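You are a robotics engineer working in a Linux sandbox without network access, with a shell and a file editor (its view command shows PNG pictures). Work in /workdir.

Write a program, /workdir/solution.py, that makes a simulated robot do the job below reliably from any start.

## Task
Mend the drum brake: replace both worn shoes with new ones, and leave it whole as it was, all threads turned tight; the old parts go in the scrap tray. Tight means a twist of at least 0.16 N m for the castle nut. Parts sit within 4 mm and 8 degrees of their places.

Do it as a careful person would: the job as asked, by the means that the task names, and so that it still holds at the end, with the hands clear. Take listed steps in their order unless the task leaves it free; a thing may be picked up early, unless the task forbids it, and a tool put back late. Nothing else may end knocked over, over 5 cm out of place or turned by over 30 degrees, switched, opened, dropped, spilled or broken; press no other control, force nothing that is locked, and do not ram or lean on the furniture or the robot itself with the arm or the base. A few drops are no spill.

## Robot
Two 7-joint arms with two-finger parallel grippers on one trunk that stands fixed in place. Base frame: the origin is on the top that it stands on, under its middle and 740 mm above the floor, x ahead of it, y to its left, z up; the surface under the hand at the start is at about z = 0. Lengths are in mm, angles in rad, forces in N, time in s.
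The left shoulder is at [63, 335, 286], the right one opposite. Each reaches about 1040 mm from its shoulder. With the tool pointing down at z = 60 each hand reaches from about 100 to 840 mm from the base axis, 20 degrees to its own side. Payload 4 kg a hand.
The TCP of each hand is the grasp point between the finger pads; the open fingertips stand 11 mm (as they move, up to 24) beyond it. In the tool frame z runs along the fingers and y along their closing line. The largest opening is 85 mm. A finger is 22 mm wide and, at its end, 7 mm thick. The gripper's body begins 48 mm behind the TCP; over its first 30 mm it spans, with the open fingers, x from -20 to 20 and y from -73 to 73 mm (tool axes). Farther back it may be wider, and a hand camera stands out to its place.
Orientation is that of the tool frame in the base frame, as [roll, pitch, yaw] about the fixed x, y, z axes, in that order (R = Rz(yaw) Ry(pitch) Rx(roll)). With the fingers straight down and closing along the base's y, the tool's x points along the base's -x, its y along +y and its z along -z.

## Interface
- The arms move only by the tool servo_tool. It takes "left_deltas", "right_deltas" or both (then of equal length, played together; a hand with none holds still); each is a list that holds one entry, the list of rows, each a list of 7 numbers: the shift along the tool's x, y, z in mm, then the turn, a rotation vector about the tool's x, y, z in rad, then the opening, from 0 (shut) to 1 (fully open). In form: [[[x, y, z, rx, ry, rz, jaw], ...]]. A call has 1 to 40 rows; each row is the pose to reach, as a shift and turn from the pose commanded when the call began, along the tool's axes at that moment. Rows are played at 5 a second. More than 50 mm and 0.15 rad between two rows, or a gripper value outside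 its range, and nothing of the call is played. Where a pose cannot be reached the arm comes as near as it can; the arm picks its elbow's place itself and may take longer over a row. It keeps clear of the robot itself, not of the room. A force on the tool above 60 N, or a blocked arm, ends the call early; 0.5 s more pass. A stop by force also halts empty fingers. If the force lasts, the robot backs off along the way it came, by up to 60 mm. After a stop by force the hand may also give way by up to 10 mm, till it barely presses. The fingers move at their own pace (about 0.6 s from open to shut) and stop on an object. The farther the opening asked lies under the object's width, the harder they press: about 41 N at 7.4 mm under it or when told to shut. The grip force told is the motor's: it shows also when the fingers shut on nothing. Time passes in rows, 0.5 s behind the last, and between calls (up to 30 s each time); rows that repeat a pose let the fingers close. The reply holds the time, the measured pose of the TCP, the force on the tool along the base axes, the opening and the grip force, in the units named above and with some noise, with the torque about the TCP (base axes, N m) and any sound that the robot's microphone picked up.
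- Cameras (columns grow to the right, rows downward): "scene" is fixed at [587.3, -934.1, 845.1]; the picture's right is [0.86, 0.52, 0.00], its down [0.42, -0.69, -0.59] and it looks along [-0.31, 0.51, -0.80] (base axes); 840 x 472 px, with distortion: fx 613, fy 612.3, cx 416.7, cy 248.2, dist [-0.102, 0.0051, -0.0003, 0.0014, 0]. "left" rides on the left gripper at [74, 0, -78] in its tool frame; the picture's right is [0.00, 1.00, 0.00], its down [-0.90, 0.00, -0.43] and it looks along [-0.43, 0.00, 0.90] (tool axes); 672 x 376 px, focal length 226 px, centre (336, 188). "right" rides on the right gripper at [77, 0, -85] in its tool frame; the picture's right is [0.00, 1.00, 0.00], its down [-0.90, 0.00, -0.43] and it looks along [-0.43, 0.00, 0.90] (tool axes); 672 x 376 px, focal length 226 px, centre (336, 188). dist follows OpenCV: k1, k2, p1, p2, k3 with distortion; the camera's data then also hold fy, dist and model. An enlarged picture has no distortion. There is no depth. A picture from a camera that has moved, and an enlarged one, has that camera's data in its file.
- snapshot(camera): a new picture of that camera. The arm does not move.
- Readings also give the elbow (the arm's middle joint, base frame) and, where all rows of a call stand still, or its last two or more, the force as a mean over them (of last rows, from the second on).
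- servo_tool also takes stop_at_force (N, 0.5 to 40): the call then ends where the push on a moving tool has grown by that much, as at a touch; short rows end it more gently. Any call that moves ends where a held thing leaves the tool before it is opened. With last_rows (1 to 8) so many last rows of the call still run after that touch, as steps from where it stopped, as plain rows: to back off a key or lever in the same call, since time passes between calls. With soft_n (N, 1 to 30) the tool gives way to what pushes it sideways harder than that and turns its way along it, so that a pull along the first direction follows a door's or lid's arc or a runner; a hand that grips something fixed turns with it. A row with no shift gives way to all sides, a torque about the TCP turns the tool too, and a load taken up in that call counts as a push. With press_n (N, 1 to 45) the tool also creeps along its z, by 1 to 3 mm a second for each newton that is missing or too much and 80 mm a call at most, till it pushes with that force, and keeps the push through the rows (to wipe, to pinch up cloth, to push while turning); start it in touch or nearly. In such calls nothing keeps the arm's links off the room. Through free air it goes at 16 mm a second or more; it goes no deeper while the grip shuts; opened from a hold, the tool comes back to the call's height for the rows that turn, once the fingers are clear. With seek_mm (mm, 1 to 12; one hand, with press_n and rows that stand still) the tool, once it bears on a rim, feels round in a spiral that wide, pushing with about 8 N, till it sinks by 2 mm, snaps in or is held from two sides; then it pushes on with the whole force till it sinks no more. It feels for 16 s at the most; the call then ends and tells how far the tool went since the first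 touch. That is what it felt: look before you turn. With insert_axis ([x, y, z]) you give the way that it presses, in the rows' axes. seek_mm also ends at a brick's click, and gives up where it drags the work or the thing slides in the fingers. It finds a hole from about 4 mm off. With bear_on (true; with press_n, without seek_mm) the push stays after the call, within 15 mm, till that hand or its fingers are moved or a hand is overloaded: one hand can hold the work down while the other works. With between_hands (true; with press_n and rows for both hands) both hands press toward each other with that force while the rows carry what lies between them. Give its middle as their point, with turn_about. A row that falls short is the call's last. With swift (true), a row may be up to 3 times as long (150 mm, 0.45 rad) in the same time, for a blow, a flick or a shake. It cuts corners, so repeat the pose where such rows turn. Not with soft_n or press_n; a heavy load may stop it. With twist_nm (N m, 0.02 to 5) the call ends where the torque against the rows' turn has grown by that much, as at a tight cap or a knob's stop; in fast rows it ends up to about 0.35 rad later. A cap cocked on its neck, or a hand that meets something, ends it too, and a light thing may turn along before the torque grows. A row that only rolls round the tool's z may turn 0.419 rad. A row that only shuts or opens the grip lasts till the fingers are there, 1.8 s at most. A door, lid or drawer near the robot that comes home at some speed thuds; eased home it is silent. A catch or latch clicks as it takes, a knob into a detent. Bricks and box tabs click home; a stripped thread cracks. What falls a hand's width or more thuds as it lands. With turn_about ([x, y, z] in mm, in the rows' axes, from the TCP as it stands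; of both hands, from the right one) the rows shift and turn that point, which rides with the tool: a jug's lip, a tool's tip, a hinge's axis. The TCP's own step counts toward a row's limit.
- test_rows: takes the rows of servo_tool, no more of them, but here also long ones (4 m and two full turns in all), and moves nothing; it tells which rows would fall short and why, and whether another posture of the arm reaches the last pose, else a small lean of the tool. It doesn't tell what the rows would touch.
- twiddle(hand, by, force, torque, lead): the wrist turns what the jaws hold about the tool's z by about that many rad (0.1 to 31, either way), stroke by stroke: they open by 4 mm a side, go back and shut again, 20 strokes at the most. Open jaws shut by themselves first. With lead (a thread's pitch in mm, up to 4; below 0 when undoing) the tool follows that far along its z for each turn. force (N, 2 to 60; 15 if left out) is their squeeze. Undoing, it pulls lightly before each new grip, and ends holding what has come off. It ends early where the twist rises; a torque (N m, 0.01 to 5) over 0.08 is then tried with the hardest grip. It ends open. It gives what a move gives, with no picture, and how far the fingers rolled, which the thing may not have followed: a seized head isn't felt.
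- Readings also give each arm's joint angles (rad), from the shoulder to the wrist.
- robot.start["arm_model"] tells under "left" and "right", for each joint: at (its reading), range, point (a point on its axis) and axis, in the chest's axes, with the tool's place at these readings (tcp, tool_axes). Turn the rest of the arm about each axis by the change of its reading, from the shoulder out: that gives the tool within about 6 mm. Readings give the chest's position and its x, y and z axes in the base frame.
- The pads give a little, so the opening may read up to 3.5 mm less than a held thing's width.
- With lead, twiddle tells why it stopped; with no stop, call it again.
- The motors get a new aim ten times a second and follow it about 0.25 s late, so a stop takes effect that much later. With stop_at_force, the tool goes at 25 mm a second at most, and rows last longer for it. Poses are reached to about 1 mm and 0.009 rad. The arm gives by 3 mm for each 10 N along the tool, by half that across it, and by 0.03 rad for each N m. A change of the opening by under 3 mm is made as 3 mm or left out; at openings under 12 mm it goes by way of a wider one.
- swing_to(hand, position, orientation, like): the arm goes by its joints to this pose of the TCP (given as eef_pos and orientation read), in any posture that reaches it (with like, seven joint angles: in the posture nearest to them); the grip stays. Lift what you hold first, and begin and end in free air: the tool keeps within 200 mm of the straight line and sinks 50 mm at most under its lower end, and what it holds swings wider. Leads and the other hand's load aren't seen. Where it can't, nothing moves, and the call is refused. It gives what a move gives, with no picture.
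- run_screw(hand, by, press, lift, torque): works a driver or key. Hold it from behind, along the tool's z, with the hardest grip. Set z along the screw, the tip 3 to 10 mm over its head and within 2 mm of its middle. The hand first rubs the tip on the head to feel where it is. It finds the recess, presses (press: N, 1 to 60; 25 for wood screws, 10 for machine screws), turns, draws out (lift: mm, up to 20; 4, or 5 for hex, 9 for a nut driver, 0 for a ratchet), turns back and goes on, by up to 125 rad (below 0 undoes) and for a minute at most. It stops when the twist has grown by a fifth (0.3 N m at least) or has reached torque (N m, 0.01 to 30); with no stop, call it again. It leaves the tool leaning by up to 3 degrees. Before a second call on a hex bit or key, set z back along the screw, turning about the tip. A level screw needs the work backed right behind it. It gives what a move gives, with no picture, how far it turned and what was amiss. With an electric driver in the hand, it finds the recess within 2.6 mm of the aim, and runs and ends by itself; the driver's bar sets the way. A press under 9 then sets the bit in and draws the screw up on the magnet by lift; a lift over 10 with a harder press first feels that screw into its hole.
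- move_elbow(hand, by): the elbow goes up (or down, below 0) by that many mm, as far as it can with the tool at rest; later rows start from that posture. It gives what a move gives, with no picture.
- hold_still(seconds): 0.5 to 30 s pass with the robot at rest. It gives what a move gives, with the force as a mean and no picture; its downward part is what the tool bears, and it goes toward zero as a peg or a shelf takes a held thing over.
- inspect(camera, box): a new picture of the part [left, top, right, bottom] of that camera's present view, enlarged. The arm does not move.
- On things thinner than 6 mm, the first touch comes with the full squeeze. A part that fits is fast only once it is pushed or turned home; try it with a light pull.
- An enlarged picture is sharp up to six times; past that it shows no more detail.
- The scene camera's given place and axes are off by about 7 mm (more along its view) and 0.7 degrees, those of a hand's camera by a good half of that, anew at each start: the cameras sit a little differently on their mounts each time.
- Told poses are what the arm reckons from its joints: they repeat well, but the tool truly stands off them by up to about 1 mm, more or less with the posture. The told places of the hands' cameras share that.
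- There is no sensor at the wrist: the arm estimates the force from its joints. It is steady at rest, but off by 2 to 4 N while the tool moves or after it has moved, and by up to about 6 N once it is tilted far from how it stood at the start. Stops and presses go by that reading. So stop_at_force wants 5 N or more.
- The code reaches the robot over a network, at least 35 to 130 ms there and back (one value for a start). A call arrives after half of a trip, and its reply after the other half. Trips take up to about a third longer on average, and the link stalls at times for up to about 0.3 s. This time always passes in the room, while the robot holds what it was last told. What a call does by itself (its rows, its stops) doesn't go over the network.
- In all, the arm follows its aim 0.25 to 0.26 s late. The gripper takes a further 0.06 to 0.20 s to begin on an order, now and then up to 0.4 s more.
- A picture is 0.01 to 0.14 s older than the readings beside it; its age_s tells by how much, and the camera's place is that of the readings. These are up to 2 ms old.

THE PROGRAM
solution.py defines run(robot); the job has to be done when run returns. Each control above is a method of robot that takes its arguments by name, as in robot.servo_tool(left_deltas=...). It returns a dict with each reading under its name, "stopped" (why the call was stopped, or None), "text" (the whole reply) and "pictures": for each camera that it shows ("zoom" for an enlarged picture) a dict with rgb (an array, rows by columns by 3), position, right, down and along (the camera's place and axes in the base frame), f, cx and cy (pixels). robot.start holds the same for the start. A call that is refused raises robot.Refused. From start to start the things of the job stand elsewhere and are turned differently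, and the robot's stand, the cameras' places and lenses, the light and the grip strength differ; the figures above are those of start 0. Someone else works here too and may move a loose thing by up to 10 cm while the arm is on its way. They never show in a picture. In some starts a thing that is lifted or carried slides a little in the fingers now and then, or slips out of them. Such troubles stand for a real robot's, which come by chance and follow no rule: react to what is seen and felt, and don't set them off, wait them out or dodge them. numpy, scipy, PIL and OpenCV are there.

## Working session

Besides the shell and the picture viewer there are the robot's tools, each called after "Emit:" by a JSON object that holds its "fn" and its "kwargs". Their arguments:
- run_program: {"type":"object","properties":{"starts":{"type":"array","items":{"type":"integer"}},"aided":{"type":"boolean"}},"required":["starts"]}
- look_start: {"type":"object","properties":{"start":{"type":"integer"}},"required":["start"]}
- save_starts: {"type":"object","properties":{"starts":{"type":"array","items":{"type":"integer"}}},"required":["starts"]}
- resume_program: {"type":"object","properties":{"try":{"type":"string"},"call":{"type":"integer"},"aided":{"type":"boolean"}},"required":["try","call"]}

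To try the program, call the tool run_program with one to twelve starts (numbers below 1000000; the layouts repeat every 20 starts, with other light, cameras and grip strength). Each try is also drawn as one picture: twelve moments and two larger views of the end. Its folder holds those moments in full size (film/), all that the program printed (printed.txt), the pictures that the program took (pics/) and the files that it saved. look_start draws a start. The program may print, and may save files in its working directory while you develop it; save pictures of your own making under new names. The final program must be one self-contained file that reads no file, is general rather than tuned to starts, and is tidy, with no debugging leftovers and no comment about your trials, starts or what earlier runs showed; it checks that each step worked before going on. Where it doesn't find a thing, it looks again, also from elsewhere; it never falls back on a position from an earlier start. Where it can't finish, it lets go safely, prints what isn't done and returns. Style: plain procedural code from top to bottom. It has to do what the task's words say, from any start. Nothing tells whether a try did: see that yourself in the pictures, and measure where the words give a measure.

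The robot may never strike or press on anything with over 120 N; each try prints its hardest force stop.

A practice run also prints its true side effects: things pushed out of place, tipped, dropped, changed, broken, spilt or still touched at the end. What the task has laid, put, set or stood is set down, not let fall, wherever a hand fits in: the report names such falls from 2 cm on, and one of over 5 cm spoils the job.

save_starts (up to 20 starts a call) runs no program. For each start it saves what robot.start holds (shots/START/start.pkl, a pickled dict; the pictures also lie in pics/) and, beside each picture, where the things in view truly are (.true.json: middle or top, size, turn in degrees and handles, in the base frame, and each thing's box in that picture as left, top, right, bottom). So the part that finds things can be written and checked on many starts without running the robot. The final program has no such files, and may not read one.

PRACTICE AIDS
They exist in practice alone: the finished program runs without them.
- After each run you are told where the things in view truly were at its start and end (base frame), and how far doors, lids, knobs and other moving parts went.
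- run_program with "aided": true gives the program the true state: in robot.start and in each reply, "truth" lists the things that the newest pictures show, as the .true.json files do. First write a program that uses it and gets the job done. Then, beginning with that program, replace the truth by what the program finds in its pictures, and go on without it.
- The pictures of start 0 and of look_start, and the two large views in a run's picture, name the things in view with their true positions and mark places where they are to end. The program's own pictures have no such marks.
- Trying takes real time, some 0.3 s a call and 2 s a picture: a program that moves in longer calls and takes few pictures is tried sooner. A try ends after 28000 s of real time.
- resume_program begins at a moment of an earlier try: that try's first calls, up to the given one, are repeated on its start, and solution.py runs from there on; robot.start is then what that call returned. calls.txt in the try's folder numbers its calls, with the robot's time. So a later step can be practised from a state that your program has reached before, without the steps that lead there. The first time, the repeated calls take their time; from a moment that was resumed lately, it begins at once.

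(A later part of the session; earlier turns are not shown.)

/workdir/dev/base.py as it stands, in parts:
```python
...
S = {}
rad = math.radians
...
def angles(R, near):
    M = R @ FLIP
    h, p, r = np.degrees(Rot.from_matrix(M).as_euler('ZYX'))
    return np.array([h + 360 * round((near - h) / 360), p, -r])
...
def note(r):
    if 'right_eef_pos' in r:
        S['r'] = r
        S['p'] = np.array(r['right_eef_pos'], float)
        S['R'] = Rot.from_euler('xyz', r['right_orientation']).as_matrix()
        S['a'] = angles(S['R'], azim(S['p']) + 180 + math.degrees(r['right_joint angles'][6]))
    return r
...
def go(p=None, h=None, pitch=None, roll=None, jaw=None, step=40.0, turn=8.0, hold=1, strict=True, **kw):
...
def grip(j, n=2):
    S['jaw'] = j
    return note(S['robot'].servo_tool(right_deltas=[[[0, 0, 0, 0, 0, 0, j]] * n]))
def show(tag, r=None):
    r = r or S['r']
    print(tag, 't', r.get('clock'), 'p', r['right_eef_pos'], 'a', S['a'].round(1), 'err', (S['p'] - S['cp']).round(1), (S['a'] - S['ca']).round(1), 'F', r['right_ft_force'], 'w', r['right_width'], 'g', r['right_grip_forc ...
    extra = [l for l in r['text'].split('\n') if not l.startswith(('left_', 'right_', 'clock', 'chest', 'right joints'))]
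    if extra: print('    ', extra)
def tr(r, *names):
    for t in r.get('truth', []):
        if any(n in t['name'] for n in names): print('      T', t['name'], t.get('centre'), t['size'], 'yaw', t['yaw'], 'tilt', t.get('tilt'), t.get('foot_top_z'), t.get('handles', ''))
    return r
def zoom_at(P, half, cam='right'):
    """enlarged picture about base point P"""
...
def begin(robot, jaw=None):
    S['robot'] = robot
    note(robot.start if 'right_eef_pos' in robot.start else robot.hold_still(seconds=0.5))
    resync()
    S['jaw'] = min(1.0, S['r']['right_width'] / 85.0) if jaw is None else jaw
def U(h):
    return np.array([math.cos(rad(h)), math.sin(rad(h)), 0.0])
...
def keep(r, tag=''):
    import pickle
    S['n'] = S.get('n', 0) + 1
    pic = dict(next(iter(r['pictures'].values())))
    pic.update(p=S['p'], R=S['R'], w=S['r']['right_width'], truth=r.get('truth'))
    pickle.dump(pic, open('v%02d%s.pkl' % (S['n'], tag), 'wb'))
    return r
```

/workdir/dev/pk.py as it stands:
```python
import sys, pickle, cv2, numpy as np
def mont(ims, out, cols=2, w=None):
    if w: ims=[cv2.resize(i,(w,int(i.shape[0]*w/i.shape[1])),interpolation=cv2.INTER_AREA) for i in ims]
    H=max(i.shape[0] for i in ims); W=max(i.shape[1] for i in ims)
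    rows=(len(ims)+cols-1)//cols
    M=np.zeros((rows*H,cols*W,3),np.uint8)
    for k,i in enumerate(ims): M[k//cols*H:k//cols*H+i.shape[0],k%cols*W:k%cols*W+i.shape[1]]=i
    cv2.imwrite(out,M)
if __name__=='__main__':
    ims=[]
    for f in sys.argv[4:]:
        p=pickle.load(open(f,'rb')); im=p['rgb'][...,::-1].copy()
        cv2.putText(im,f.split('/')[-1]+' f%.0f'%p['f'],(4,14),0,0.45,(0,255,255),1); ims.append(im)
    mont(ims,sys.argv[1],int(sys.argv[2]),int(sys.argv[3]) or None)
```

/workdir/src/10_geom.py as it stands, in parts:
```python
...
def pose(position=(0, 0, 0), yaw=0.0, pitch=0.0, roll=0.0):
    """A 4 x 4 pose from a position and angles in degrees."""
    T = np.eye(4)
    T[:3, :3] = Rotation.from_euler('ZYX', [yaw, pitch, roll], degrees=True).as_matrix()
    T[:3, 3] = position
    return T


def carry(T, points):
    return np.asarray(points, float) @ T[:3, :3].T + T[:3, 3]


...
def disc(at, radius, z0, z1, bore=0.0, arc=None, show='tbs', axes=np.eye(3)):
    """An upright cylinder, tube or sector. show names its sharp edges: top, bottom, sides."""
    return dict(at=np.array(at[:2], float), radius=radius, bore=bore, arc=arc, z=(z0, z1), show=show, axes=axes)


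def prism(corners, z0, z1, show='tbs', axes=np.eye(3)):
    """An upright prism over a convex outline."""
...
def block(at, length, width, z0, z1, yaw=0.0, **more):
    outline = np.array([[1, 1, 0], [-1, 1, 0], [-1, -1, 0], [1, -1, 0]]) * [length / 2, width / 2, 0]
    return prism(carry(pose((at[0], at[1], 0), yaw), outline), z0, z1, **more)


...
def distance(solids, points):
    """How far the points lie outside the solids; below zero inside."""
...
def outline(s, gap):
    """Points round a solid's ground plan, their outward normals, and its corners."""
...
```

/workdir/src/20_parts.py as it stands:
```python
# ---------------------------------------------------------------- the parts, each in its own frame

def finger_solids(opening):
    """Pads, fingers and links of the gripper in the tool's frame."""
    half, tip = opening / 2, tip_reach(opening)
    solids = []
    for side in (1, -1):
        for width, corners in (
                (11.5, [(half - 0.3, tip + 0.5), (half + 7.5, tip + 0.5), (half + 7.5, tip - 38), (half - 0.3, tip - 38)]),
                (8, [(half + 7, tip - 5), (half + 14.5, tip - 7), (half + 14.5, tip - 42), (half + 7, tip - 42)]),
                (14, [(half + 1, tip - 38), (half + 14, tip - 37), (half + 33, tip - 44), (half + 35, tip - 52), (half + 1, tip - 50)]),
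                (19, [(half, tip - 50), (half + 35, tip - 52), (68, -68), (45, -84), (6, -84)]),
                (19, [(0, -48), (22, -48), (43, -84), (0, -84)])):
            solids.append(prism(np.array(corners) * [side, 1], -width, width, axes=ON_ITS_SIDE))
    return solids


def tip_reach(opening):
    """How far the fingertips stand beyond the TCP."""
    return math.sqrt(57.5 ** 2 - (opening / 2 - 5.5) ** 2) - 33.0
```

View /workdir/tmp/a.png

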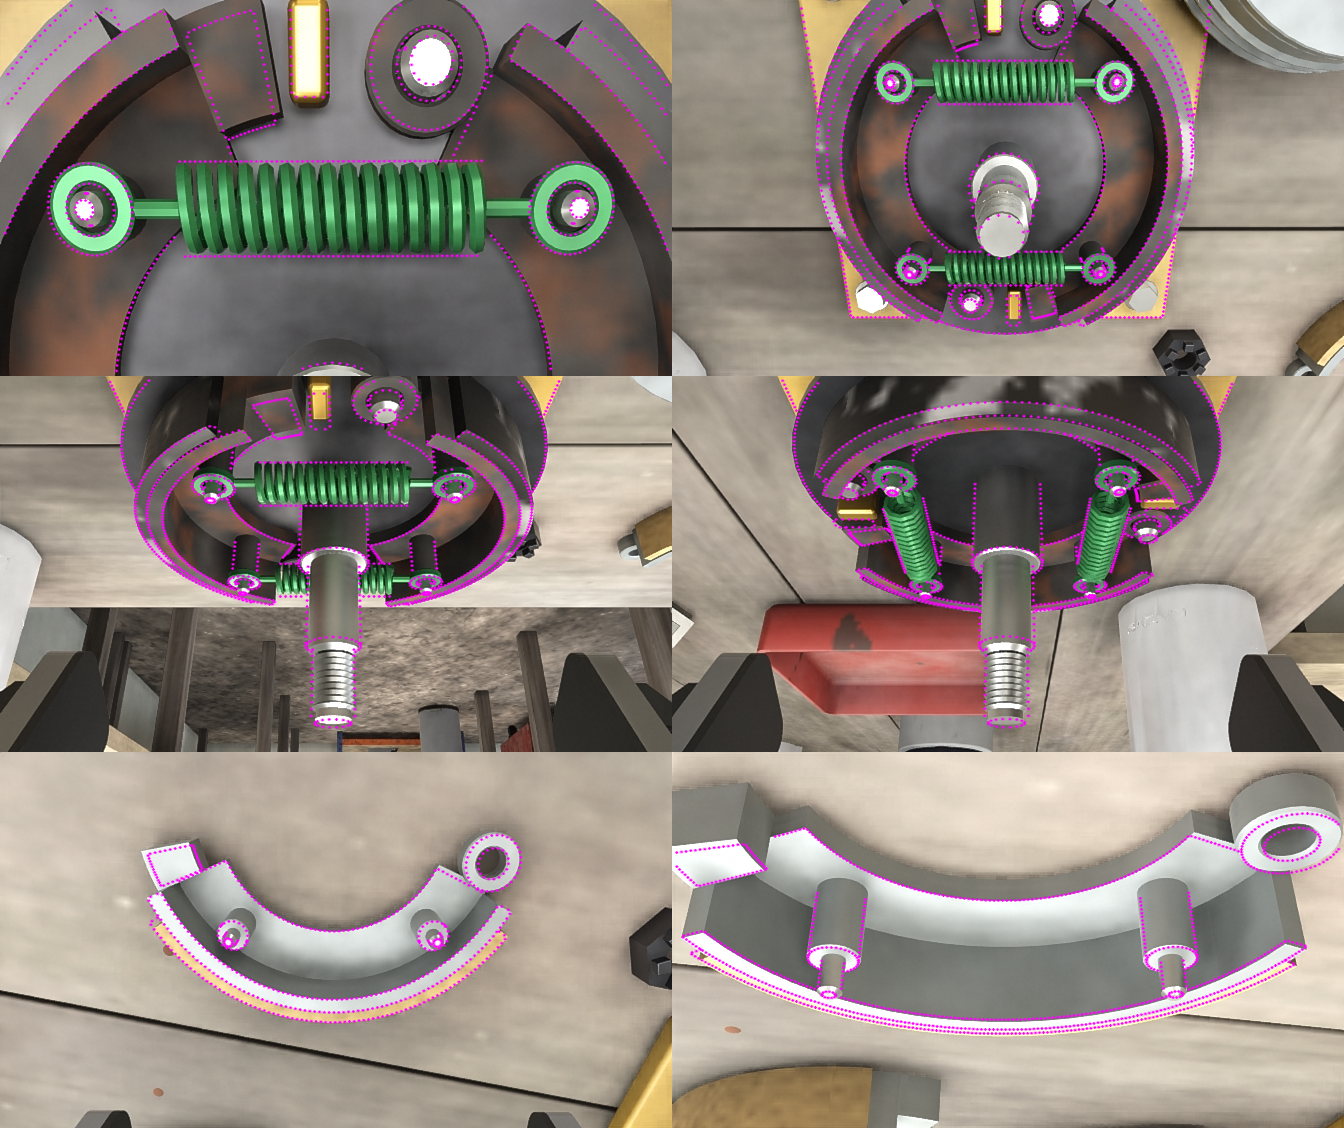

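```bash
cd /workdir; cat >> src/20_parts.py <<'EOF'
def hand_solids(opening):
    """The fingers with the gripper's body, its camera and the wrist."""
    return finger_solids(opening) + [
        disc((0, 0), 40, -310, -98), block((-46, 0), 24, 36, -123, -84), block((66, 0), 60, 36, -125, -80),
        block((55, 0), 46, 92, -172, -133), block((0, 0), 40, 86, -100, -80)]


def both(make):
    return make(1) + make(-1)


PLATE = [block((0, 0), 160.5, 160.5, 0, 8.5, show='t')]
BACKPLATE = [disc((0, 0), 69.5, 41, 45, show='t'), disc((0, 0), 30, 8, 41, show='')]
SPINDLE = [disc((0, 0), 10.5, 45, 75.6, show='ts'), disc((0, 0), 7.5, 75.6, 104, show='s'),
           disc((0, 0), 6, 104, 123, show='s'), disc((0, 0), 5, 123, 124.1, show='t')]
ANCHORS = both(lambda k: [disc((13.6 * k, 48.55 * k), 4, 45, 57, show='s'), disc((13.6 * k, 48.55 * k), 2.9, 57, 58.2, show='t'),
                          block((3.2 * k, -50.8 * k), 5, 13, 45, 58, show='t')])
BRAKE = PLATE + BACKPLATE + SPINDLE + ANCHORS
SHOE = [disc((0, 0), 53.3, 0, 5.1, bore=36.1, arc=(-68.2, 64.5), show='t'),
        disc((0, 0), 57.9, 0, 22.2, bore=53.2, arc=(-68.2, 63.9), show='t'),
        disc((0, 0), 62, 1, 21.2, bore=57.9, arc=(-62, 57.9), show='t'),
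        disc((13.6, 48.55), 8.6, 0, 8, bore=4.8, show='t'),
        disc((0, 0), 57.9, 0, 12.2, bore=42, arc=(-80.2, -68.1), show='t')] + \
    both(lambda k: [disc((33.2, 30.2 * k), 4.8, 5, 19.4, show='ts'), disc((33.2, 30.2 * k), 2.2, 19.4, 26.2, show='s'),
                    disc((33.2, 30.2 * k), 1.2, 26.2, 27.3, show='t')])
SPRING = [disc((0, 0), 5.75, -22, 22, axes=ON_ITS_SIDE, show='s'), disc((0, 0), 1.1, -28, 28, axes=ON_ITS_SIDE, show='s')] + \
    both(lambda k: [disc((33.2 * k, 0), 5.8, -1.3, 1.3, bore=3.4, show='t')])


EOF
cat > dev/g1.py <<'EOF'
from lib import *
def skin(solids, gap):
    out=[]
    for s in solids:
        flat,_,c=outline(s,gap); flat=np.vstack([flat]+[np.array(c).reshape(-1,2)])
        out.append(np.array([[*p,z] for z in np.linspace(*s['z'],int((s['z'][1]-s['z'][0])/gap)+2) for p in flat])@s['axes'].T)
    return np.vstack(out)
FLIP=pose(pitch=180)
def toolpose(tipmid,h,pitch,roll,w):
    T=pose(tipmid,h)@FLIP@pose(pitch=pitch)@pose(roll=roll)
    return T@pose((0,0,-tip_reach(w)))
def clear(T,cloud,things):
    return [min(distance(s,carry(np.linalg.inv(P)@T,cloud)).min(),99).round(1) for s,P in things]
I=np.eye(4)
things=[(SPINDLE,I),(ANCHORS,I),(SHOE,pose((0,0,45))),(SHOE,pose((0,0,45),180))]
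cl=skin(finger_solids(19),1.5)
print('spring: pitch, shift along, tip z -> spindle, anchors, shoes')
for pitch in (15,20,25,30):
    for s in (0,4,8):
        print(pitch,s,[ (z,[float(c) for c in clear(toolpose((s,30.2,z),0,pitch,0,12),cl,things)]) for z in (62,64,65.5)])
print('shoe')
cl=skin(finger_solids(17),1.5)
for pitch in (0,10,14,18,22,26):
    print(pitch,[(z,[float(c) for c in clear(toolpose((57.2,0,45+z),90,pitch,0,9),cl,things[:1]+things[2:3])]) for z in (9,11,13)])
EOF
python3 dev/g1.py
```

```text
spring: pitch, shift along, tip z -> spindle, anchors, shoes
15 0 [(62, [-5.5, 0.5, 5.7, 6.1]), (64, [-5.5, 2.5, 7.7, 6.8]), (65.5, [-4.7, 4.0, 9.2, 6.9])]
15 4 [(62, [-5.6, 0.5, 5.1, 7.1]), (64, [-4.9, 2.5, 5.6, 9.0]), (65.5, [-3.9, 4.0, 5.9, 9.4])]
15 8 [(62, [-3.9, 1.2, 1.7, 8.2]), (64, [-3.1, 3.1, 2.1, 10.1]), (65.5, [-3.0, 4.5, 2.4, 11.5])]
20 0 [(62, [-5.7, 0.3, 4.7, 6.5]), (64, [-4.8, 1.6, 6.7, 7.0]), (65.5, [-4.0, 3.0, 8.2, 7.3])]
20 4 [(62, [-4.3, -0.5, 4.3, 7.8]), (64, [-3.6, 1.5, 4.9, 9.7]), (65.5, [-2.6, 3.0, 5.4, 9.8])]
20 8 [(62, [-3.6, 0.5, 1.1, 9.2]), (64, [-2.7, 2.3, 1.5, 11.1]), (65.5, [-1.7, 3.7, 1.9, 12.5])]
25 0 [(62, [-4.3, -0.2, 3.8, 6.8]), (64, [-4.2, 0.9, 5.8, 7.2]), (65.5, [-3.3, 2.2, 7.3, 7.7])]
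25 4 [(62, [-4.2, -0.5, 3.3, 8.5]), (64, [-3.3, 0.6, 4.1, 10.1]), (65.5, [-2.5, 2.1, 4.7, 10.4])]
25 8 [(62, [-3.2, -0.2, 0.6, 10.2]), (64, [-2.4, 1.4, 1.1, 12.0]), (65.5, [-1.5, 2.8, 1.4, 13.2])]
30 0 [(62, [-4.3, -0.3, 2.9, 7.2]), (64, [-4.1, 0.9, 4.9, 7.6]), (65.5, [-3.6, 1.7, 6.4, 8.2])]
30 4 [(62, [-4.0, -1.1, 2.3, 9.2]), (64, [-2.9, -0.3, 3.3, 10.6]), (65.5, [-2.3, 1.2, 3.9, 11.0])]
30 8 [(62, [-2.8, -0.4, 0.1, 11.2]), (64, [-1.9, 0.6, 0.8, 12.9]), (65.5, [-1.0, 1.9, 1.1, 13.5])]
shoe
0 [(9, [-1.4, 2.9]), (11, [-0.6, 2.9]), (13, [0.2, 2.9])]
10 [(9, [-1.1, 1.5]), (11, [-0.4, 2.4]), (13, [0.4, 2.4])]
14 [(9, [-0.6, 0.7]), (11, [0.2, 2.1]), (13, [1.0, 2.2])]
18 [(9, [-0.1, -0.1]), (11, [0.5, 1.7]), (13, [1.5, 2.0])]
22 [(9, [2.8, -0.8]), (11, [3.0, 1.2]), (13, [3.3, 1.7])]
26 [(9, [6.7, -1.5]), (11, [6.7, 0.5]), (13, [6.7, 1.3])]
```

```bash
cd /workdir; python3 - <<'EOF'
s=open('src/20_parts.py').read()
a=s.index("        for width, corners in ("); b=s.index("            solids.append(prism(np.array(corners)")
s=s[:a]+"""        for width, corners in (
                (11.2, [(half, tip), (half + 7.3, tip), (half + 7.3, tip - 38), (half, tip - 38)]),
                (8, [(half + 7, tip - 5), (half + 14.5, tip - 7), (half + 14.5, tip - 42), (half + 7, tip - 42)]),
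                (8, [(half + 7, tip - 34), (half + 14.5, tip - 34), (half + 26, tip - 45), (half + 7, tip - 50)]),
                (14, [(half + 20, tip - 48), (half + 26, tip - 44), (half + 31, tip - 47), (66 + half / 4, -66 - half / 2),
                      (58, -76 - half / 2)]),
                (14, [(half + 1.5, tip - 39), (half + 14, tip - 39), (20, -80), (7, -80)]),
                (19, [(half * 0.6 + 3, -42), (half * 0.6 + 17, -42), (20, -84), (7, -84)]),
                (15, [(0, -48), (22, -48), (43, -84), (0, -84)])):
"""+s[b:]
open('src/20_parts.py','w').write(s)
EOF
python3 dev/g1.py
```

```text
spring: pitch, shift along, tip z -> spindle, anchors, shoes
15 0 [(62, [-5.8, 1.1, 6.2, 6.6]), (64, [-5.8, 3.0, 8.2, 7.1]), (65.5, [-5.8, 4.5, 9.4, 7.2])]
15 4 [(62, [-4.3, 1.0, 5.3, 7.6]), (64, [-3.8, 3.0, 5.8, 9.5]), (65.5, [-3.2, 4.5, 6.1, 10.2])]
15 8 [(62, [-3.9, 1.8, 1.8, 8.8]), (64, [-3.0, 3.6, 2.2, 10.6]), (65.5, [-2.0, 5.1, 2.6, 12.0])]
20 0 [(62, [-4.3, 0.5, 5.3, 7.0]), (64, [-4.1, 2.2, 7.3, 7.4]), (65.5, [-3.6, 3.6, 8.8, 7.7])]
20 4 [(62, [-4.3, 0.1, 4.5, 8.4]), (64, [-3.6, 2.1, 5.1, 10.2]), (65.5, [-2.6, 3.6, 5.6, 10.5])]
20 8 [(62, [-3.6, 1.1, 1.4, 9.8]), (64, [-2.7, 2.8, 1.8, 11.6]), (65.5, [-1.7, 4.2, 2.2, 13.0])]
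25 0 [(62, [-4.3, 0.4, 4.4, 7.4]), (64, [-4.2, 1.5, 6.4, 7.9]), (65.5, [-3.3, 2.8, 7.9, 8.4])]
25 4 [(62, [-4.2, -0.4, 3.6, 9.1]), (64, [-3.3, 1.2, 4.3, 10.5]), (65.5, [-2.5, 2.7, 4.9, 10.8])]
25 8 [(62, [-3.2, 0.5, 1.0, 10.7]), (64, [-2.4, 2.0, 1.4, 12.6]), (65.5, [-1.5, 3.3, 1.7, 13.5])]
30 0 [(62, [-4.3, 0.1, 3.5, 7.7]), (64, [-4.1, 1.3, 5.5, 8.3]), (65.5, [-3.6, 2.2, 7.0, 8.9])]
30 4 [(62, [-4.0, -0.5, 2.6, 9.7]), (64, [-2.9, 0.3, 3.4, 10.8]), (65.5, [-2.3, 1.8, 4.1, 11.3])]
30 8 [(62, [-2.8, -0.2, 0.6, 11.7]), (64, [-1.9, 1.1, 1.0, 13.4]), (65.5, [-1.0, 2.4, 1.3, 14.1])]
shoe
0 [(9, [-0.7, 3.2]), (11, [0.0, 3.2]), (13, [0.9, 3.2])]
10 [(9, [-0.2, 2.0]), (11, [0.5, 2.7]), (13, [1.3, 2.8])]
14 [(9, [0.3, 1.3]), (11, [0.9, 2.4]), (13, [1.8, 2.6])]
18 [(9, [3.2, 0.5]), (11, [3.5, 2.1]), (13, [3.9, 2.3])]
22 [(9, [7.3, -0.2]), (11, [7.3, 1.8]), (13, [7.3, 2.0])]
26 [(9, [10.8, -0.9]), (11, [10.9, 1.1]), (13, [10.9, 1.6])]
```

```bash
cd /workdir; cat > dev/g2.py <<'EOF'
exec(open('dev/g1.py').read().split("cl=skin")[0])
import itertools
from scipy.spatial import ConvexHull
def hull_cloud(w):
    half,tip=w/2,tip_reach(w); out=[skin(finger_solids(w),2.0)]
    for side in (1,-1):
        a=np.array([[x,side*(half+14.3),tip-6] for x in np.linspace(-7.5,7.5,8)]); b=np.array([[x,side*(half+31),tip-47] for x in np.linspace(-7.5,7.5,8)])
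        out.append((a[None]+(b-a)[None]*np.linspace(0,1,22)[:,None,None]).reshape(-1,3))
    c=np.vstack(out); return c[c[:,2]>-62]
for w in (16,18):
    cl=hull_cloud(w); res=[]
    for pitch,roll,s,depth in itertools.product((-40,-30,-20,-10,0,10,20,30,40),(0,8,14,20,26),(-12,-9,-6,-3,0,3,6,9,12),(2.5,)):
        T=pose((s,30.2,66))@FLIP@pose(roll=roll)@pose(pitch=pitch)@pose((0,0,depth-tip_reach(12)))
        if T[1,2]>1e-6: T=pose((s,30.2,66))@FLIP@pose(roll=-roll)@pose(pitch=pitch)@pose((0,0,depth-tip_reach(12)))
        c=clear(T,cl,things); res.append((min(c),pitch,roll,s,depth,c))
    res.sort(key=lambda r:-r[0])
    print('w',w)
    for r in res[:8]: print([float(v) for v in r[:5]],[float(v) for v in r[5]])
    for ro in (0,8,14): r=[r for r in res if r[2]==ro][0]; print(' best at roll',ro,[float(v) for v in r[:5]],[float(v) for v in r[5]])
EOF
time python3 dev/g2.py
```

```text
w 16
[1.3, -10.0, 26.0, 12.0, 2.5] [2.5, 1.5, 1.3, 7.5]
[1.3, 10.0, 20.0, 6.0, 2.5] [2.0, 1.3, 3.7, 3.8]
[1.3, 10.0, 20.0, 9.0, 2.5] [2.5, 1.3, 1.7, 6.0]
[1.2, 10.0, 20.0, 3.0, 2.5] [1.4, 1.2, 3.7, 3.0]
[1.2, 20.0, 20.0, 3.0, 2.5] [1.3, 1.2, 2.0, 4.5]
[1.1, -20.0, 26.0, 12.0, 2.5] [1.1, 1.3, 1.7, 7.7]
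[1.1, 20.0, 20.0, 9.0, 2.5] [3.3, 1.3, 1.1, 7.3]
[1.0, 0.0, 26.0, 6.0, 2.5] [3.6, 1.0, 4.1, 2.0]
 best at roll 0 [0.1, 30.0, 0.0, 12.0, 2.5] [0.1, 2.7, 1.0, 14.4]
 best at roll 8 [0.4, 20.0, 8.0, 12.0, 2.5] [0.4, 2.3, 1.1, 11.7]
 best at roll 14 [1.0, 20.0, 14.0, 9.0, 2.5] [1.0, 1.1, 1.6, 8.5]
w 18
[0.7, -20.0, 26.0, 12.0, 2.5] [1.4, 0.7, 1.4, 7.8]
[0.6, -10.0, 26.0, 12.0, 2.5] [2.7, 0.6, 1.0, 7.6]
[0.5, 20.0, 20.0, 6.0, 2.5] [2.1, 0.5, 1.7, 5.4]
[0.4, -10.0, 20.0, 12.0, 2.5] [0.4, 0.9, 1.0, 7.9]
[0.4, 10.0, 20.0, 0.0, 2.5] [0.9, 0.4, 3.4, 2.2]
[0.4, 10.0, 20.0, 3.0, 2.5] [1.4, 0.4, 3.4, 2.8]
[0.4, 10.0, 20.0, 9.0, 2.5] [2.5, 0.4, 1.7, 6.0]
[0.4, 20.0, 14.0, 9.0, 2.5] [0.9, 0.4, 0.9, 8.5]
 best at roll 0 [-0.3, 40.0, 0.0, 12.0, 2.5] [0.5, 1.2, -0.3, 16.3]
 best at roll 8 [-0.2, 30.0, 8.0, 12.0, 2.5] [0.6, 1.0, -0.2, 13.5]
 best at roll 14 [0.4, 20.0, 14.0, 9.0, 2.5] [0.9, 0.4, 0.9, 8.5]
real	0m3.471s
user	0m3.445s
sys	0m0.204s
```

```bash
cd /workdir; cat > dev/e6.py <<'EOF'
def tipr(w): return math.sqrt(57.5 ** 2 - (w / 2 - 5.5) ** 2) - 33.0
def run(robot):
    begin(robot, 1.0)
    C = np.array([296.8, -396.1, 0.0]); ex, ey = U(-45), U(45)
    go(C + [0, 0, 190], pitch=0, roll=0, h=135, jaw=16 / 85); grip(16 / 85); show('w')
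    for x, y in ((0, 12), (0, 22), (0, 26), (0, 29), (0, 32), (0, 35), (0, 39), (14, 29), (17, 29), (20, 29), (17, 36), (20, 36)):
        P = C + x * ex + y * ey
        go(P + [0, 0, 152]); go(P + [0, 0, 92], step=4, stop_at_force=5)
        r = S['r']; d = S['p'] - C
        print('probe', x, y, 'at', round(d @ ex, 1), round(d @ ey, 1), 'spindle top above tip', round(124.1 - (S['p'][2] - tipr(16)), 1), r['right_ft_force'], bool(r['stopped']))
        go(P + [0, 0, 152])
EOF
cat dev/base.py dev/e6.py > solution.py
```

```text
(no output)
```

Emit:
{"fn": "resume_program", "kwargs": {"try": "007_start0", "call": 43, "aided": true}}

```text
start 0: the program ran to its end; ended at 333 s after 38 calls; force stops 0; side effects: none; picture: runs/010_start0/film.png
truly, at the start (base frame, mm): new brake shoe middle [514.0, -534.0, 14.0], turned -74.0 degrees; new brake shoe middle [381.0, -604.0, 14.0], turned 57.0 degrees; brake drum middle [297.0, -396.0, 74.0], turned -45.0 degrees; thick brass washer middle [297.0, -396.0, 104.0], turned -45.0 degrees; castle nut middle [297.0, -396.0, 114.0], turned -45.0 degrees; scrap tray top [159.0, -138.0, 4.0], turned -45.0 degrees; leaflet middle [519.0, -147.0, 133.0], turned -41.0 degrees
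truly, at the end (base frame, mm): new brake shoe middle [514.0, -534.0, 14.0], turned -74.0 degrees; green return spring middle [276.0, -417.0, 66.0], turned -45.0 degrees; new brake shoe middle [381.0, -604.0, 14.0], turned 57.0 degrees; green return spring middle [319.0, -374.0, 66.0], turned -45.0 degrees; brake drum middle [454.0, -407.0, 36.0], turned -45.0 degrees; thick brass washer middle [459.0, -407.0, 65.0], turned -35.0 degrees; castle nut middle [290.0, -535.0, 8.0], turned -75.0 degrees; worn shoe middle [321.0, -419.0, 59.0], turned -45.0 degrees; worn shoe middle [274.0, -373.0, 59.0], turned 135.0 degrees; scrap tray top [159.0, -138.0, 4.0], turned -45.0 degrees; leaflet middle [519.0, -147.0, 133.0], turned -41.0 degrees; scrap tray middle [159.0, -138.0, 18.0], turned -45.0 degrees; cork friction disc middle [658.0, -665.0, 28.0], turned -22.0 degrees
w t 273.1 p [296.8, -396.0, 190.1] a [134.8   0.1   0.1] err [0.  0.1 0.1] [-0.2  0.1  0.1] F [2.2, 1.4, 0.1] w 16.6 g 0.0 stop None
probe 0 12 at -0.3 11.7 spindle top above tip 0.8 [0.7, 1.0, 2.2] True
probe 0 22 at 0.9 22.1 spindle top above tip 6.5 [0.4, 1.2, 1.6] True
probe 0 26 at -0.2 26.5 spindle top above tip 10.2 [0.7, 1.8, 0.4] True
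probe 0 29 at -0.6 29.0 spindle top above tip 37.9 [0.1, 0.7, 1.2] True
probe 0 32 at 0.6 32.1 spindle top above tip 41.3 [0.3, -0.9, 1.6] True
probe 0 35 at 0.1 34.9 spindle top above tip 42.4 [0.3, 1.6, 1.7] True
probe 0 39 at 0.3 38.6 spindle top above tip 44.7 [0.3, 0.3, 2.0] True
probe 14 29 at 13.3 28.8 spindle top above tip 45.5 [-0.2, -0.7, 2.5] True
probe 17 29 at 17.9 29.3 spindle top above tip 49.0 [1.3, -2.2, 0.8] True
probe 20 29 at 18.9 28.4 spindle top above tip 56.5 [0.2, 0.0, 1.6] False
probe 17 36 at 16.3 35.7 spindle top above tip 45.2 [-0.6, -0.2, 2.2] True
probe 20 36 at 20.1 36.1 spindle top above tip 54.6 [0.5, 0.6, 2.0] True
```

```bash
cd /workdir; sed -i 's/    for side in (1,-1):/    for side in ():/; s/for w in (16,18)/for w in (17,)/; s/(0,8,14,20,26)/(0,5,10,15,20,25)/' dev/g2.py; python3 dev/g2.py
cat > dev/e7.py <<'EOF'
def run(robot):
    begin(robot, 1.0)
    C = np.array([296.8, -396.1, 0.0]); ex, ey = U(-45), U(45)
    go(C + [0, 0, 190], pitch=0, roll=0, h=135)
    rng = np.random.default_rng(0)
    e = lambda: tuple((S['p'] - S['cp']).round(1).tolist())
    for k in range(4):
        P = C + [0, 0, 190] + rng.uniform(-20, 20, 3); go(P); out = [e()]
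        for j in range(2): go(P, hold=0); out.append(e())
        print('same', out)
    for k in range(5):
        P = C + [0, 0, 190] + rng.uniform(-20, 20, 3); go(P); out = [tuple((S['p'] - P).round(1).tolist())]
        for j in range(4): go(S['cp'] + P - S['p'], hold=0); out.append(tuple((S['p'] - P).round(1).tolist()))
        print('corr', out)
    for st in (2, 1, 4):
        out = []
        for j in range(6): go(S['cp'] - [0, 0, st], hold=0); out.append(e())
        print('down', st, out)
    out = []
    for j in range(4): go(S['cp'] + [0, 0, 12], hold=0); go(S['cp'] - [0, 0, 12], step=2, hold=0, stop_at_force=6); out.append(e())
    print('guarded', out)
    for j in range(4): go(S['cp'] + [0, 0, 12], hold=0); go(S['cp'] - [0, 0, 12], step=2, hold=3); out.append(e())
    print('slow', out[4:])
EOF
cat dev/base.py dev/e7.py > solution.py
```

```text
w 17
[1.1, -20.0, 25.0, 12.0, 2.5] [1.2, 1.1, 1.3, 7.8]
[1.0, -10.0, 25.0, 12.0, 2.5] [2.7, 1.0, 1.0, 7.6]
[1.0, 20.0, 20.0, 6.0, 2.5] [3.1, 1.0, 1.9, 5.5]
[0.9, -10.0, 20.0, 12.0, 2.5] [0.9, 1.4, 1.0, 7.8]
[0.8, 10.0, 20.0, 3.0, 2.5] [2.2, 0.8, 3.5, 2.9]
[0.8, 10.0, 20.0, 6.0, 2.5] [2.7, 0.8, 3.5, 3.7]
[0.8, 10.0, 20.0, 9.0, 2.5] [3.2, 0.8, 1.5, 6.0]
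[0.8, 20.0, 20.0, 3.0, 2.5] [2.1, 0.8, 1.9, 4.4]
 best at roll 0 [-0.2, 30.0, 0.0, 12.0, 2.5] [-0.2, 2.5, 0.7, 14.5]Traceback (most recent call last):
  File "/workdir/dev/g2.py", line 19, in <module>
    for ro in (0,8,14): r=[r for r in res if r[2]==ro][0]; print(' best at roll',ro,[float(v) for v in r[:5]],[float(v) for v in r[5]])
                          ~~~~~~~~~~~~~~~~~~~~~~~~~~~~^^^
IndexError: list index out of range
```

Emit:
{"fn": "resume_program", "kwargs": {"try": "007_start0", "call": 43}}

```text
start 0: the program ran to its end; ended at 338 s after 72 calls; force stops 0; side effects: none; picture: runs/011_start0/film.png
truly, at the start (base frame, mm): new brake shoe middle [514.0, -534.0, 14.0], turned -74.0 degrees; new brake shoe middle [381.0, -604.0, 14.0], turned 57.0 degrees; brake drum middle [297.0, -396.0, 74.0], turned -45.0 degrees; thick brass washer middle [297.0, -396.0, 104.0], turned -45.0 degrees; castle nut middle [297.0, -396.0, 114.0], turned -45.0 degrees; scrap tray top [159.0, -138.0, 4.0], turned -45.0 degrees; leaflet middle [519.0, -147.0, 133.0], turned -41.0 degrees
truly, at the end (base frame, mm): new brake shoe middle [514.0, -534.0, 14.0], turned -74.0 degrees; green return spring middle [276.0, -417.0, 66.0], turned -45.0 degrees; new brake shoe middle [381.0, -604.0, 14.0], turned 57.0 degrees; green return spring middle [318.0, -375.0, 66.0], turned -45.0 degrees; brake drum middle [454.0, -407.0, 36.0], turned -45.0 degrees; thick brass washer middle [459.0, -407.0, 65.0], turned -35.0 degrees; castle nut middle [290.0, -535.0, 8.0], turned -75.0 degrees; worn shoe middle [321.0, -419.0, 59.0], turned -45.0 degrees; worn shoe middle [273.0, -373.0, 59.0], turned 135.0 degrees; scrap tray top [159.0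, -138.0, 4.0], turned -45.0 degrees; leaflet middle [519.0, -147.0, 133.0], turned -41.0 degrees; scrap tray middle [159.0, -138.0, 18.0], turned -45.0 degrees
same [(-0.1, 0.1, -0.5), (-0.3, 0.2, -0.0), (-0.3, 0.2, -0.1)]
same [(0.0, 0.1, -0.2), (-0.1, 0.2, -0.2), (-0.1, 0.2, -0.2)]
same [(-0.2, -0.1, -0.5), (-0.4, 0.0, -0.4), (-0.4, 0.0, -0.4)]
same [(-0.2, -0.1, -0.5), (-0.3, -0.2, -0.3), (-0.2, -0.2, -0.3)]
corr [(0.0, 0.3, 0.0), (-0.1, 0.2, 0.1), (0.4, -0.6, 0.2), (-0.2, 0.4, -0.1), (-0.2, 0.4, -0.1)]
corr [(0.3, -0.1, 0.3), (-0.2, 0.5, 0.1), (0.4, -0.3, -0.1), (0.3, -0.2, -0.1), (-1.1, 0.1, -0.1)]
corr [(-0.1, -0.2, -0.3), (0.0, -0.0, -0.1), (0.0, -0.0, -0.1), (0.0, -0.0, -0.1), (0.0, -0.0, -0.1)]
corr [(0.5, -0.0, -0.4), (-1.0, 0.5, 0.5), (0.4, -0.2, -0.3), (0.4, -0.3, -0.1), (-0.2, 0.6, -0.1)]
corr [(0.1, 0.2, -0.3), (-0.1, 0.3, -0.2), (0.7, -0.6, 0.8), (-0.1, 0.5, -0.5), (-0.0, 0.4, -0.4)]
down 2 [(-0.2, 0.3, -0.2), (0.0, 0.2, 0.5), (0.4, 0.3, -0.5), (0.3, 0.1, 0.5), (0.2, 0.4, -0.2), (0.5, 0.3, 0.3)]
down 1 [(0.4, 0.4, 0.1), (0.2, 0.4, -0.0), (0.4, 0.3, -0.1), (0.2, 0.2, -0.1), (0.2, 0.2, -0.2), (0.0, 0.4, -0.4)]
down 4 [(0.3, 0.1, 0.2), (0.3, 0.2, -0.5), (0.4, -0.0, 0.5), (0.2, 0.4, -0.0), (0.4, -0.0, -0.4), (0.3, 0.1, 0.1)]
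guarded [(0.1, -0.1, 0.2), (-0.1, -0.0, -0.5), (0.2, 0.3, 0.2), (0.2, 0.3, 0.1)]
slow [(0.2, -0.2, 0.4), (0.3, 0.1, -0.4), (0.2, 0.1, 0.1), (0.6, 0.4, -0.2)]
```

```bash
cd /workdir
cat > dev/g3.py <<'EOF'
exec(open('dev/g2.py').read().split("for w in (17")[0])
cl=hull_cloud(16)
for pitch in (-25,-20,-15,-10,0,10,15,20,25):
    res=[]
    for roll,s,depth in itertools.product((12,15,18,21,24),(-12,-10,-8,-6,-4,-2,0,2,4,6,8,10,12),(2.5,)):
        T=pose((s,30.2,66))@FLIP@pose(roll=roll)@pose(pitch=pitch)@pose((0,0,depth-tip_reach(12)))
        if T[1,2]>1e-6: T=pose((s,30.2,66))@FLIP@pose(roll=-roll)@pose(pitch=pitch)@pose((0,0,depth-tip_reach(12)))
        c=clear(T,cl,things); res.append((min(c)+0.1*min(c[0],3),pitch,roll,s,depth,c,T[:3,2].round(2)))
    res.sort(key=lambda r:-r[0])
    for r in res[:2]: print([float(v) for v in r[1:5]],[float(v) for v in r[5]],r[6])
EOF
python3 dev/g3.py
cat > dev/e8.py <<'EOF'
def tipr(w): return math.sqrt(57.5 ** 2 - (w / 2 - 5.5) ** 2) - 33.0
def goR(p, R, near, **kw):
    a = angles(R, near); return go(p, *a, **kw)
def lean(h, pitch, roll):
    return Rot.from_euler('z', rad(h)).as_matrix() @ FLIP @ Rot.from_euler('XY', [rad(roll), rad(pitch)]).as_matrix()
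def run(robot):
    begin(robot, 1.0)
    C = np.array([296.8, -396.1, 0.0]); ex, ey = U(-45), U(45)
    go(C + [0, 0, 190], pitch=0, roll=0, jaw=16 / 85)
    go(h=315)
    R = lean(315, 20, 20)
    if R[:, 2] @ ey > 0: R = lean(315, 20, -20)
    print(R[:, 2] @ ex, R[:, 2] @ ey)
    G = C + 6 * ex + 30.2 * ey + 66 * Z + R[:, 2] * (2.5 - tipr(12))
    goR(G + 90 * Z, R, 315); show('above'); print(S['r']['right_joint angles'])
    go(G + 25 * Z); keep(zoom_at(C + 30 * ey + 66 * Z, 45))
    go(G, step=4, stop_at_force=6); show('down'); keep(zoom_at(C + 30 * ey + 66 * Z, 45))
    grip(0.0); show('grip'); tr(keep(zoom_at(C + 30 * ey + 66 * Z, 45)), 'spring')
    go(G + 15 * Z, step=3, stop_at_force=20); show('lift'); tr(keep(zoom_at(C + 30 * ey + 80 * Z, 45)), 'spring')
    go(G + 90 * Z); show('up')
    N = np.array([430, -520, 0.0]) + (G - (C + 30.2 * ey + 66 * Z))
    go(N + 150 * Z); go(N + 25 * Z); go(N, step=3, stop_at_force=6); show('set'); tr(keep(zoom_at([430, -520, 6], 45)), 'spring')
    grip(0.22); go(S['cp'] + 50 * Z); tr(keep(zoom_at([430, -520, 6], 45)), 'spring')
    note(robot.hold_still(seconds=10)); tr(keep(zoom_at([430, -520, 6], 45)), 'spring')
EOF
cat dev/base.py dev/e8.py > solution.py
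```

```text
[-25.0, 24.0, 10.0, 2.5] [0.2, 1.1, 2.8, 5.8] [ 0.42 -0.37 -0.83]
[-25.0, 24.0, 12.0, 2.5] [0.2, 1.4, 1.8, 7.6] [ 0.42 -0.37 -0.83]
[-20.0, 24.0, 12.0, 2.5] [1.0, 1.4, 1.7, 7.8] [ 0.34 -0.38 -0.86]
[-20.0, 24.0, 10.0, 2.5] [0.9, 0.8, 2.9, 6.2] [ 0.34 -0.38 -0.86]
[-15.0, 24.0, 12.0, 2.5] [1.8, 1.5, 1.3, 7.8] [ 0.26 -0.39 -0.88]
[-15.0, 24.0, 10.0, 2.5] [1.5, 1.1, 2.6, 6.0] [ 0.26 -0.39 -0.88]
[-10.0, 24.0, 12.0, 2.5] [2.5, 1.5, 1.3, 7.6] [ 0.17 -0.4  -0.9 ]
[-10.0, 21.0, 12.0, 2.5] [1.4, 1.7, 1.4, 7.7] [ 0.17 -0.35 -0.92]
[0.0, 21.0, 12.0, 2.5] [2.8, 1.5, 0.9, 7.9] [ 0.   -0.36 -0.93]
[0.0, 24.0, 6.0, 2.5] [3.5, 0.8, 4.5, 2.2] [ 0.   -0.41 -0.91]
[10.0, 21.0, 6.0, 2.5] [3.2, 1.4, 3.5, 3.6] [-0.17 -0.35 -0.92]
[10.0, 21.0, 8.0, 2.5] [3.5, 1.4, 2.2, 5.0] [-0.17 -0.35 -0.92]
[15.0, 21.0, 6.0, 2.5] [3.4, 1.4, 2.6, 4.4] [-0.26 -0.35 -0.9 ]
[15.0, 21.0, 8.0, 2.5] [3.9, 1.4, 1.4, 5.7] [-0.26 -0.35 -0.9 ]
[20.0, 12.0, 10.0, 2.5] [1.5, 1.5, 1.5, 9.6] [-0.34 -0.2  -0.92]
[20.0, 21.0, 6.0, 2.5] [3.5, 1.3, 1.8, 5.3] [-0.34 -0.34 -0.88]
[25.0, 18.0, 6.0, 2.5] [2.5, 1.4, 1.7, 7.0] [-0.42 -0.28 -0.86]
[25.0, 18.0, 4.0, 2.5] [1.8, 1.2, 1.7, 6.2] [-0.42 -0.28 -0.86]
```

Emit:
{"fn": "resume_program", "kwargs": {"try": "007_start0", "call": 43, "aided": true}}

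```text
start 0: the program ran to its end; ended at 306 s after 22 calls; force stops 0; side effects: none; picture: runs/012_start0/film.png
truly, at the start (base frame, mm): new brake shoe middle [514.0, -534.0, 14.0], turned -74.0 degrees; new brake shoe middle [381.0, -604.0, 14.0], turned 57.0 degrees; brake drum middle [297.0, -396.0, 74.0], turned -45.0 degrees; thick brass washer middle [297.0, -396.0, 104.0], turned -45.0 degrees; castle nut middle [297.0, -396.0, 114.0], turned -45.0 degrees; scrap tray top [159.0, -138.0, 4.0], turned -45.0 degrees; leaflet middle [519.0, -147.0, 133.0], turned -41.0 degrees
truly, at the end (base frame, mm): new brake shoe middle [514.0, -534.0, 14.0], turned -74.0 degrees; green return spring middle [276.0, -417.0, 66.0], turned -45.0 degrees; new brake shoe middle [381.0, -604.0, 14.0], turned 57.0 degrees; green return spring middle [429.0, -520.0, 6.0], turned -46.0 degrees; brake drum middle [454.0, -407.0, 36.0], turned -45.0 degrees; thick brass washer middle [459.0, -407.0, 65.0], turned -35.0 degrees; castle nut middle [290.0, -535.0, 8.0], turned -75.0 degrees; worn shoe middle [321.0, -419.0, 59.0], turned -45.0 degrees; worn shoe middle [273.0, -373.0, 59.0], turned 135.0 degrees; scrap tray top [159.0, -138.0, 4.0], turned -45.0 degrees; cork friction disc middle [658.0, -665.0, 28.0], turned -22.0 degrees; cork friction disc middle [552.0, -771.0, 28.0], turned -36.0 degrees; leaflet middle [519.0, -147.0, 133.0], turned -41.0 degrees; cork friction disc middle [757.0, -764.0, 28.0], turned -50.0 degrees
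-0.3420201433256687 -0.32139380484326957
above t 279.6 p [332.6, -379.2, 175.3] a [307.9  18.6  21.2] err [-0.1  0.1 -0.1] [-0.  -0.1  0. ] F [-0.8, 0.5, 2.2] w 16.6 g 0.0 stop None
[-0.305, 0.483, -0.246, 1.841, 0.133, 1.321, 2.288]
down t 282.9 p [333.0, -379.9, 85.0] a [307.9  18.6  21.2] err [ 0.3 -0.6 -0.4] [-0.  -0.1  0. ] F [0.6, -0.4, 2.1] w 16.6 g 0.1 stop None
grip t 284.3 p [333.0, -380.0, 85.2] a [307.9  18.6  21.2] err [ 0.3 -0.7 -0.2] [-0.  -0.1  0. ] F [0.2, -0.4, 2.8] w 12.2 g 40.8 stop None
      T green return spring [276.0, -417.0, 66.0] [78.0, 12.0, 12.0] yaw -45.0 tilt 0 [60.0, 72.0] 
      T green return spring [318.0, -375.0, 66.0] [78.0, 12.0, 12.0] yaw -45.0 tilt 0 [60.0, 72.0] 
lift t 286.1 p [332.5, -379.8, 100.4] a [307.9  18.6  21.2] err [-0.2 -0.5 -0. ] [-0.  -0.1  0. ] F [0.8, -0.8, -0.3] w 12.2 g 41.1 stop None
      T green return spring [276.0, -417.0, 66.0] [78.0, 12.0, 12.0] yaw -45.0 tilt 0 [60.0, 72.0] 
      T green return spring [318.0, -375.0, 81.0] [78.0, 12.0, 12.0] yaw -45.0 tilt 0 [75.0, 87.0] 
up t 287.4 p [332.7, -379.3, 175.4] a [307.9  18.6  21.2] err [-0.  0. -0.] [-0.  -0.1  0. ] F [0.2, 0.3, 0.0] w 12.2 g 40.8 stop None
set t 292.9 p [444.4, -525.0, 28.4] a [307.9  18.6  21.2] err [0. 0. 0.] [0. 0. 0.] F [-0.3, -1.0, 2.6] w 12.2 g 40.7 stop stopped in row 8 (right hand): the force on the tool changed by as much as was asked; the commanded pose now lies on the row's line, as far along as the tool got
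     ["stopped in row 8 (right hand): the force on the tool changed by as much as was asked; the commanded pose now lies on the row's line, as far along as the tool got"]
      T green return spring [276.0, -417.0, 66.0] [78.0, 12.0, 12.0] yaw -45.0 tilt 0 [60.0, 72.0] 
      T green return spring [430.0, -520.0, 9.0] [78.0, 12.0, 12.0] yaw -45.0 tilt 0 [4.0, 15.0] 
      T green return spring [276.0, -417.0, 66.0] [78.0, 12.0, 12.0] yaw -45.0 tilt 0 [60.0, 72.0] 
      T green return spring [429.0, -520.0, 6.0] [78.0, 12.0, 12.0] yaw -46.0 tilt 0 [0.0, 12.0] 
      T green return spring [276.0, -417.0, 66.0] [78.0, 12.0, 12.0] yaw -45.0 tilt 0 [60.0, 72.0] 
      T green return spring [429.0, -520.0, 6.0] [78.0, 12.0, 12.0] yaw -46.0 tilt 0 [0.0, 12.0]
```

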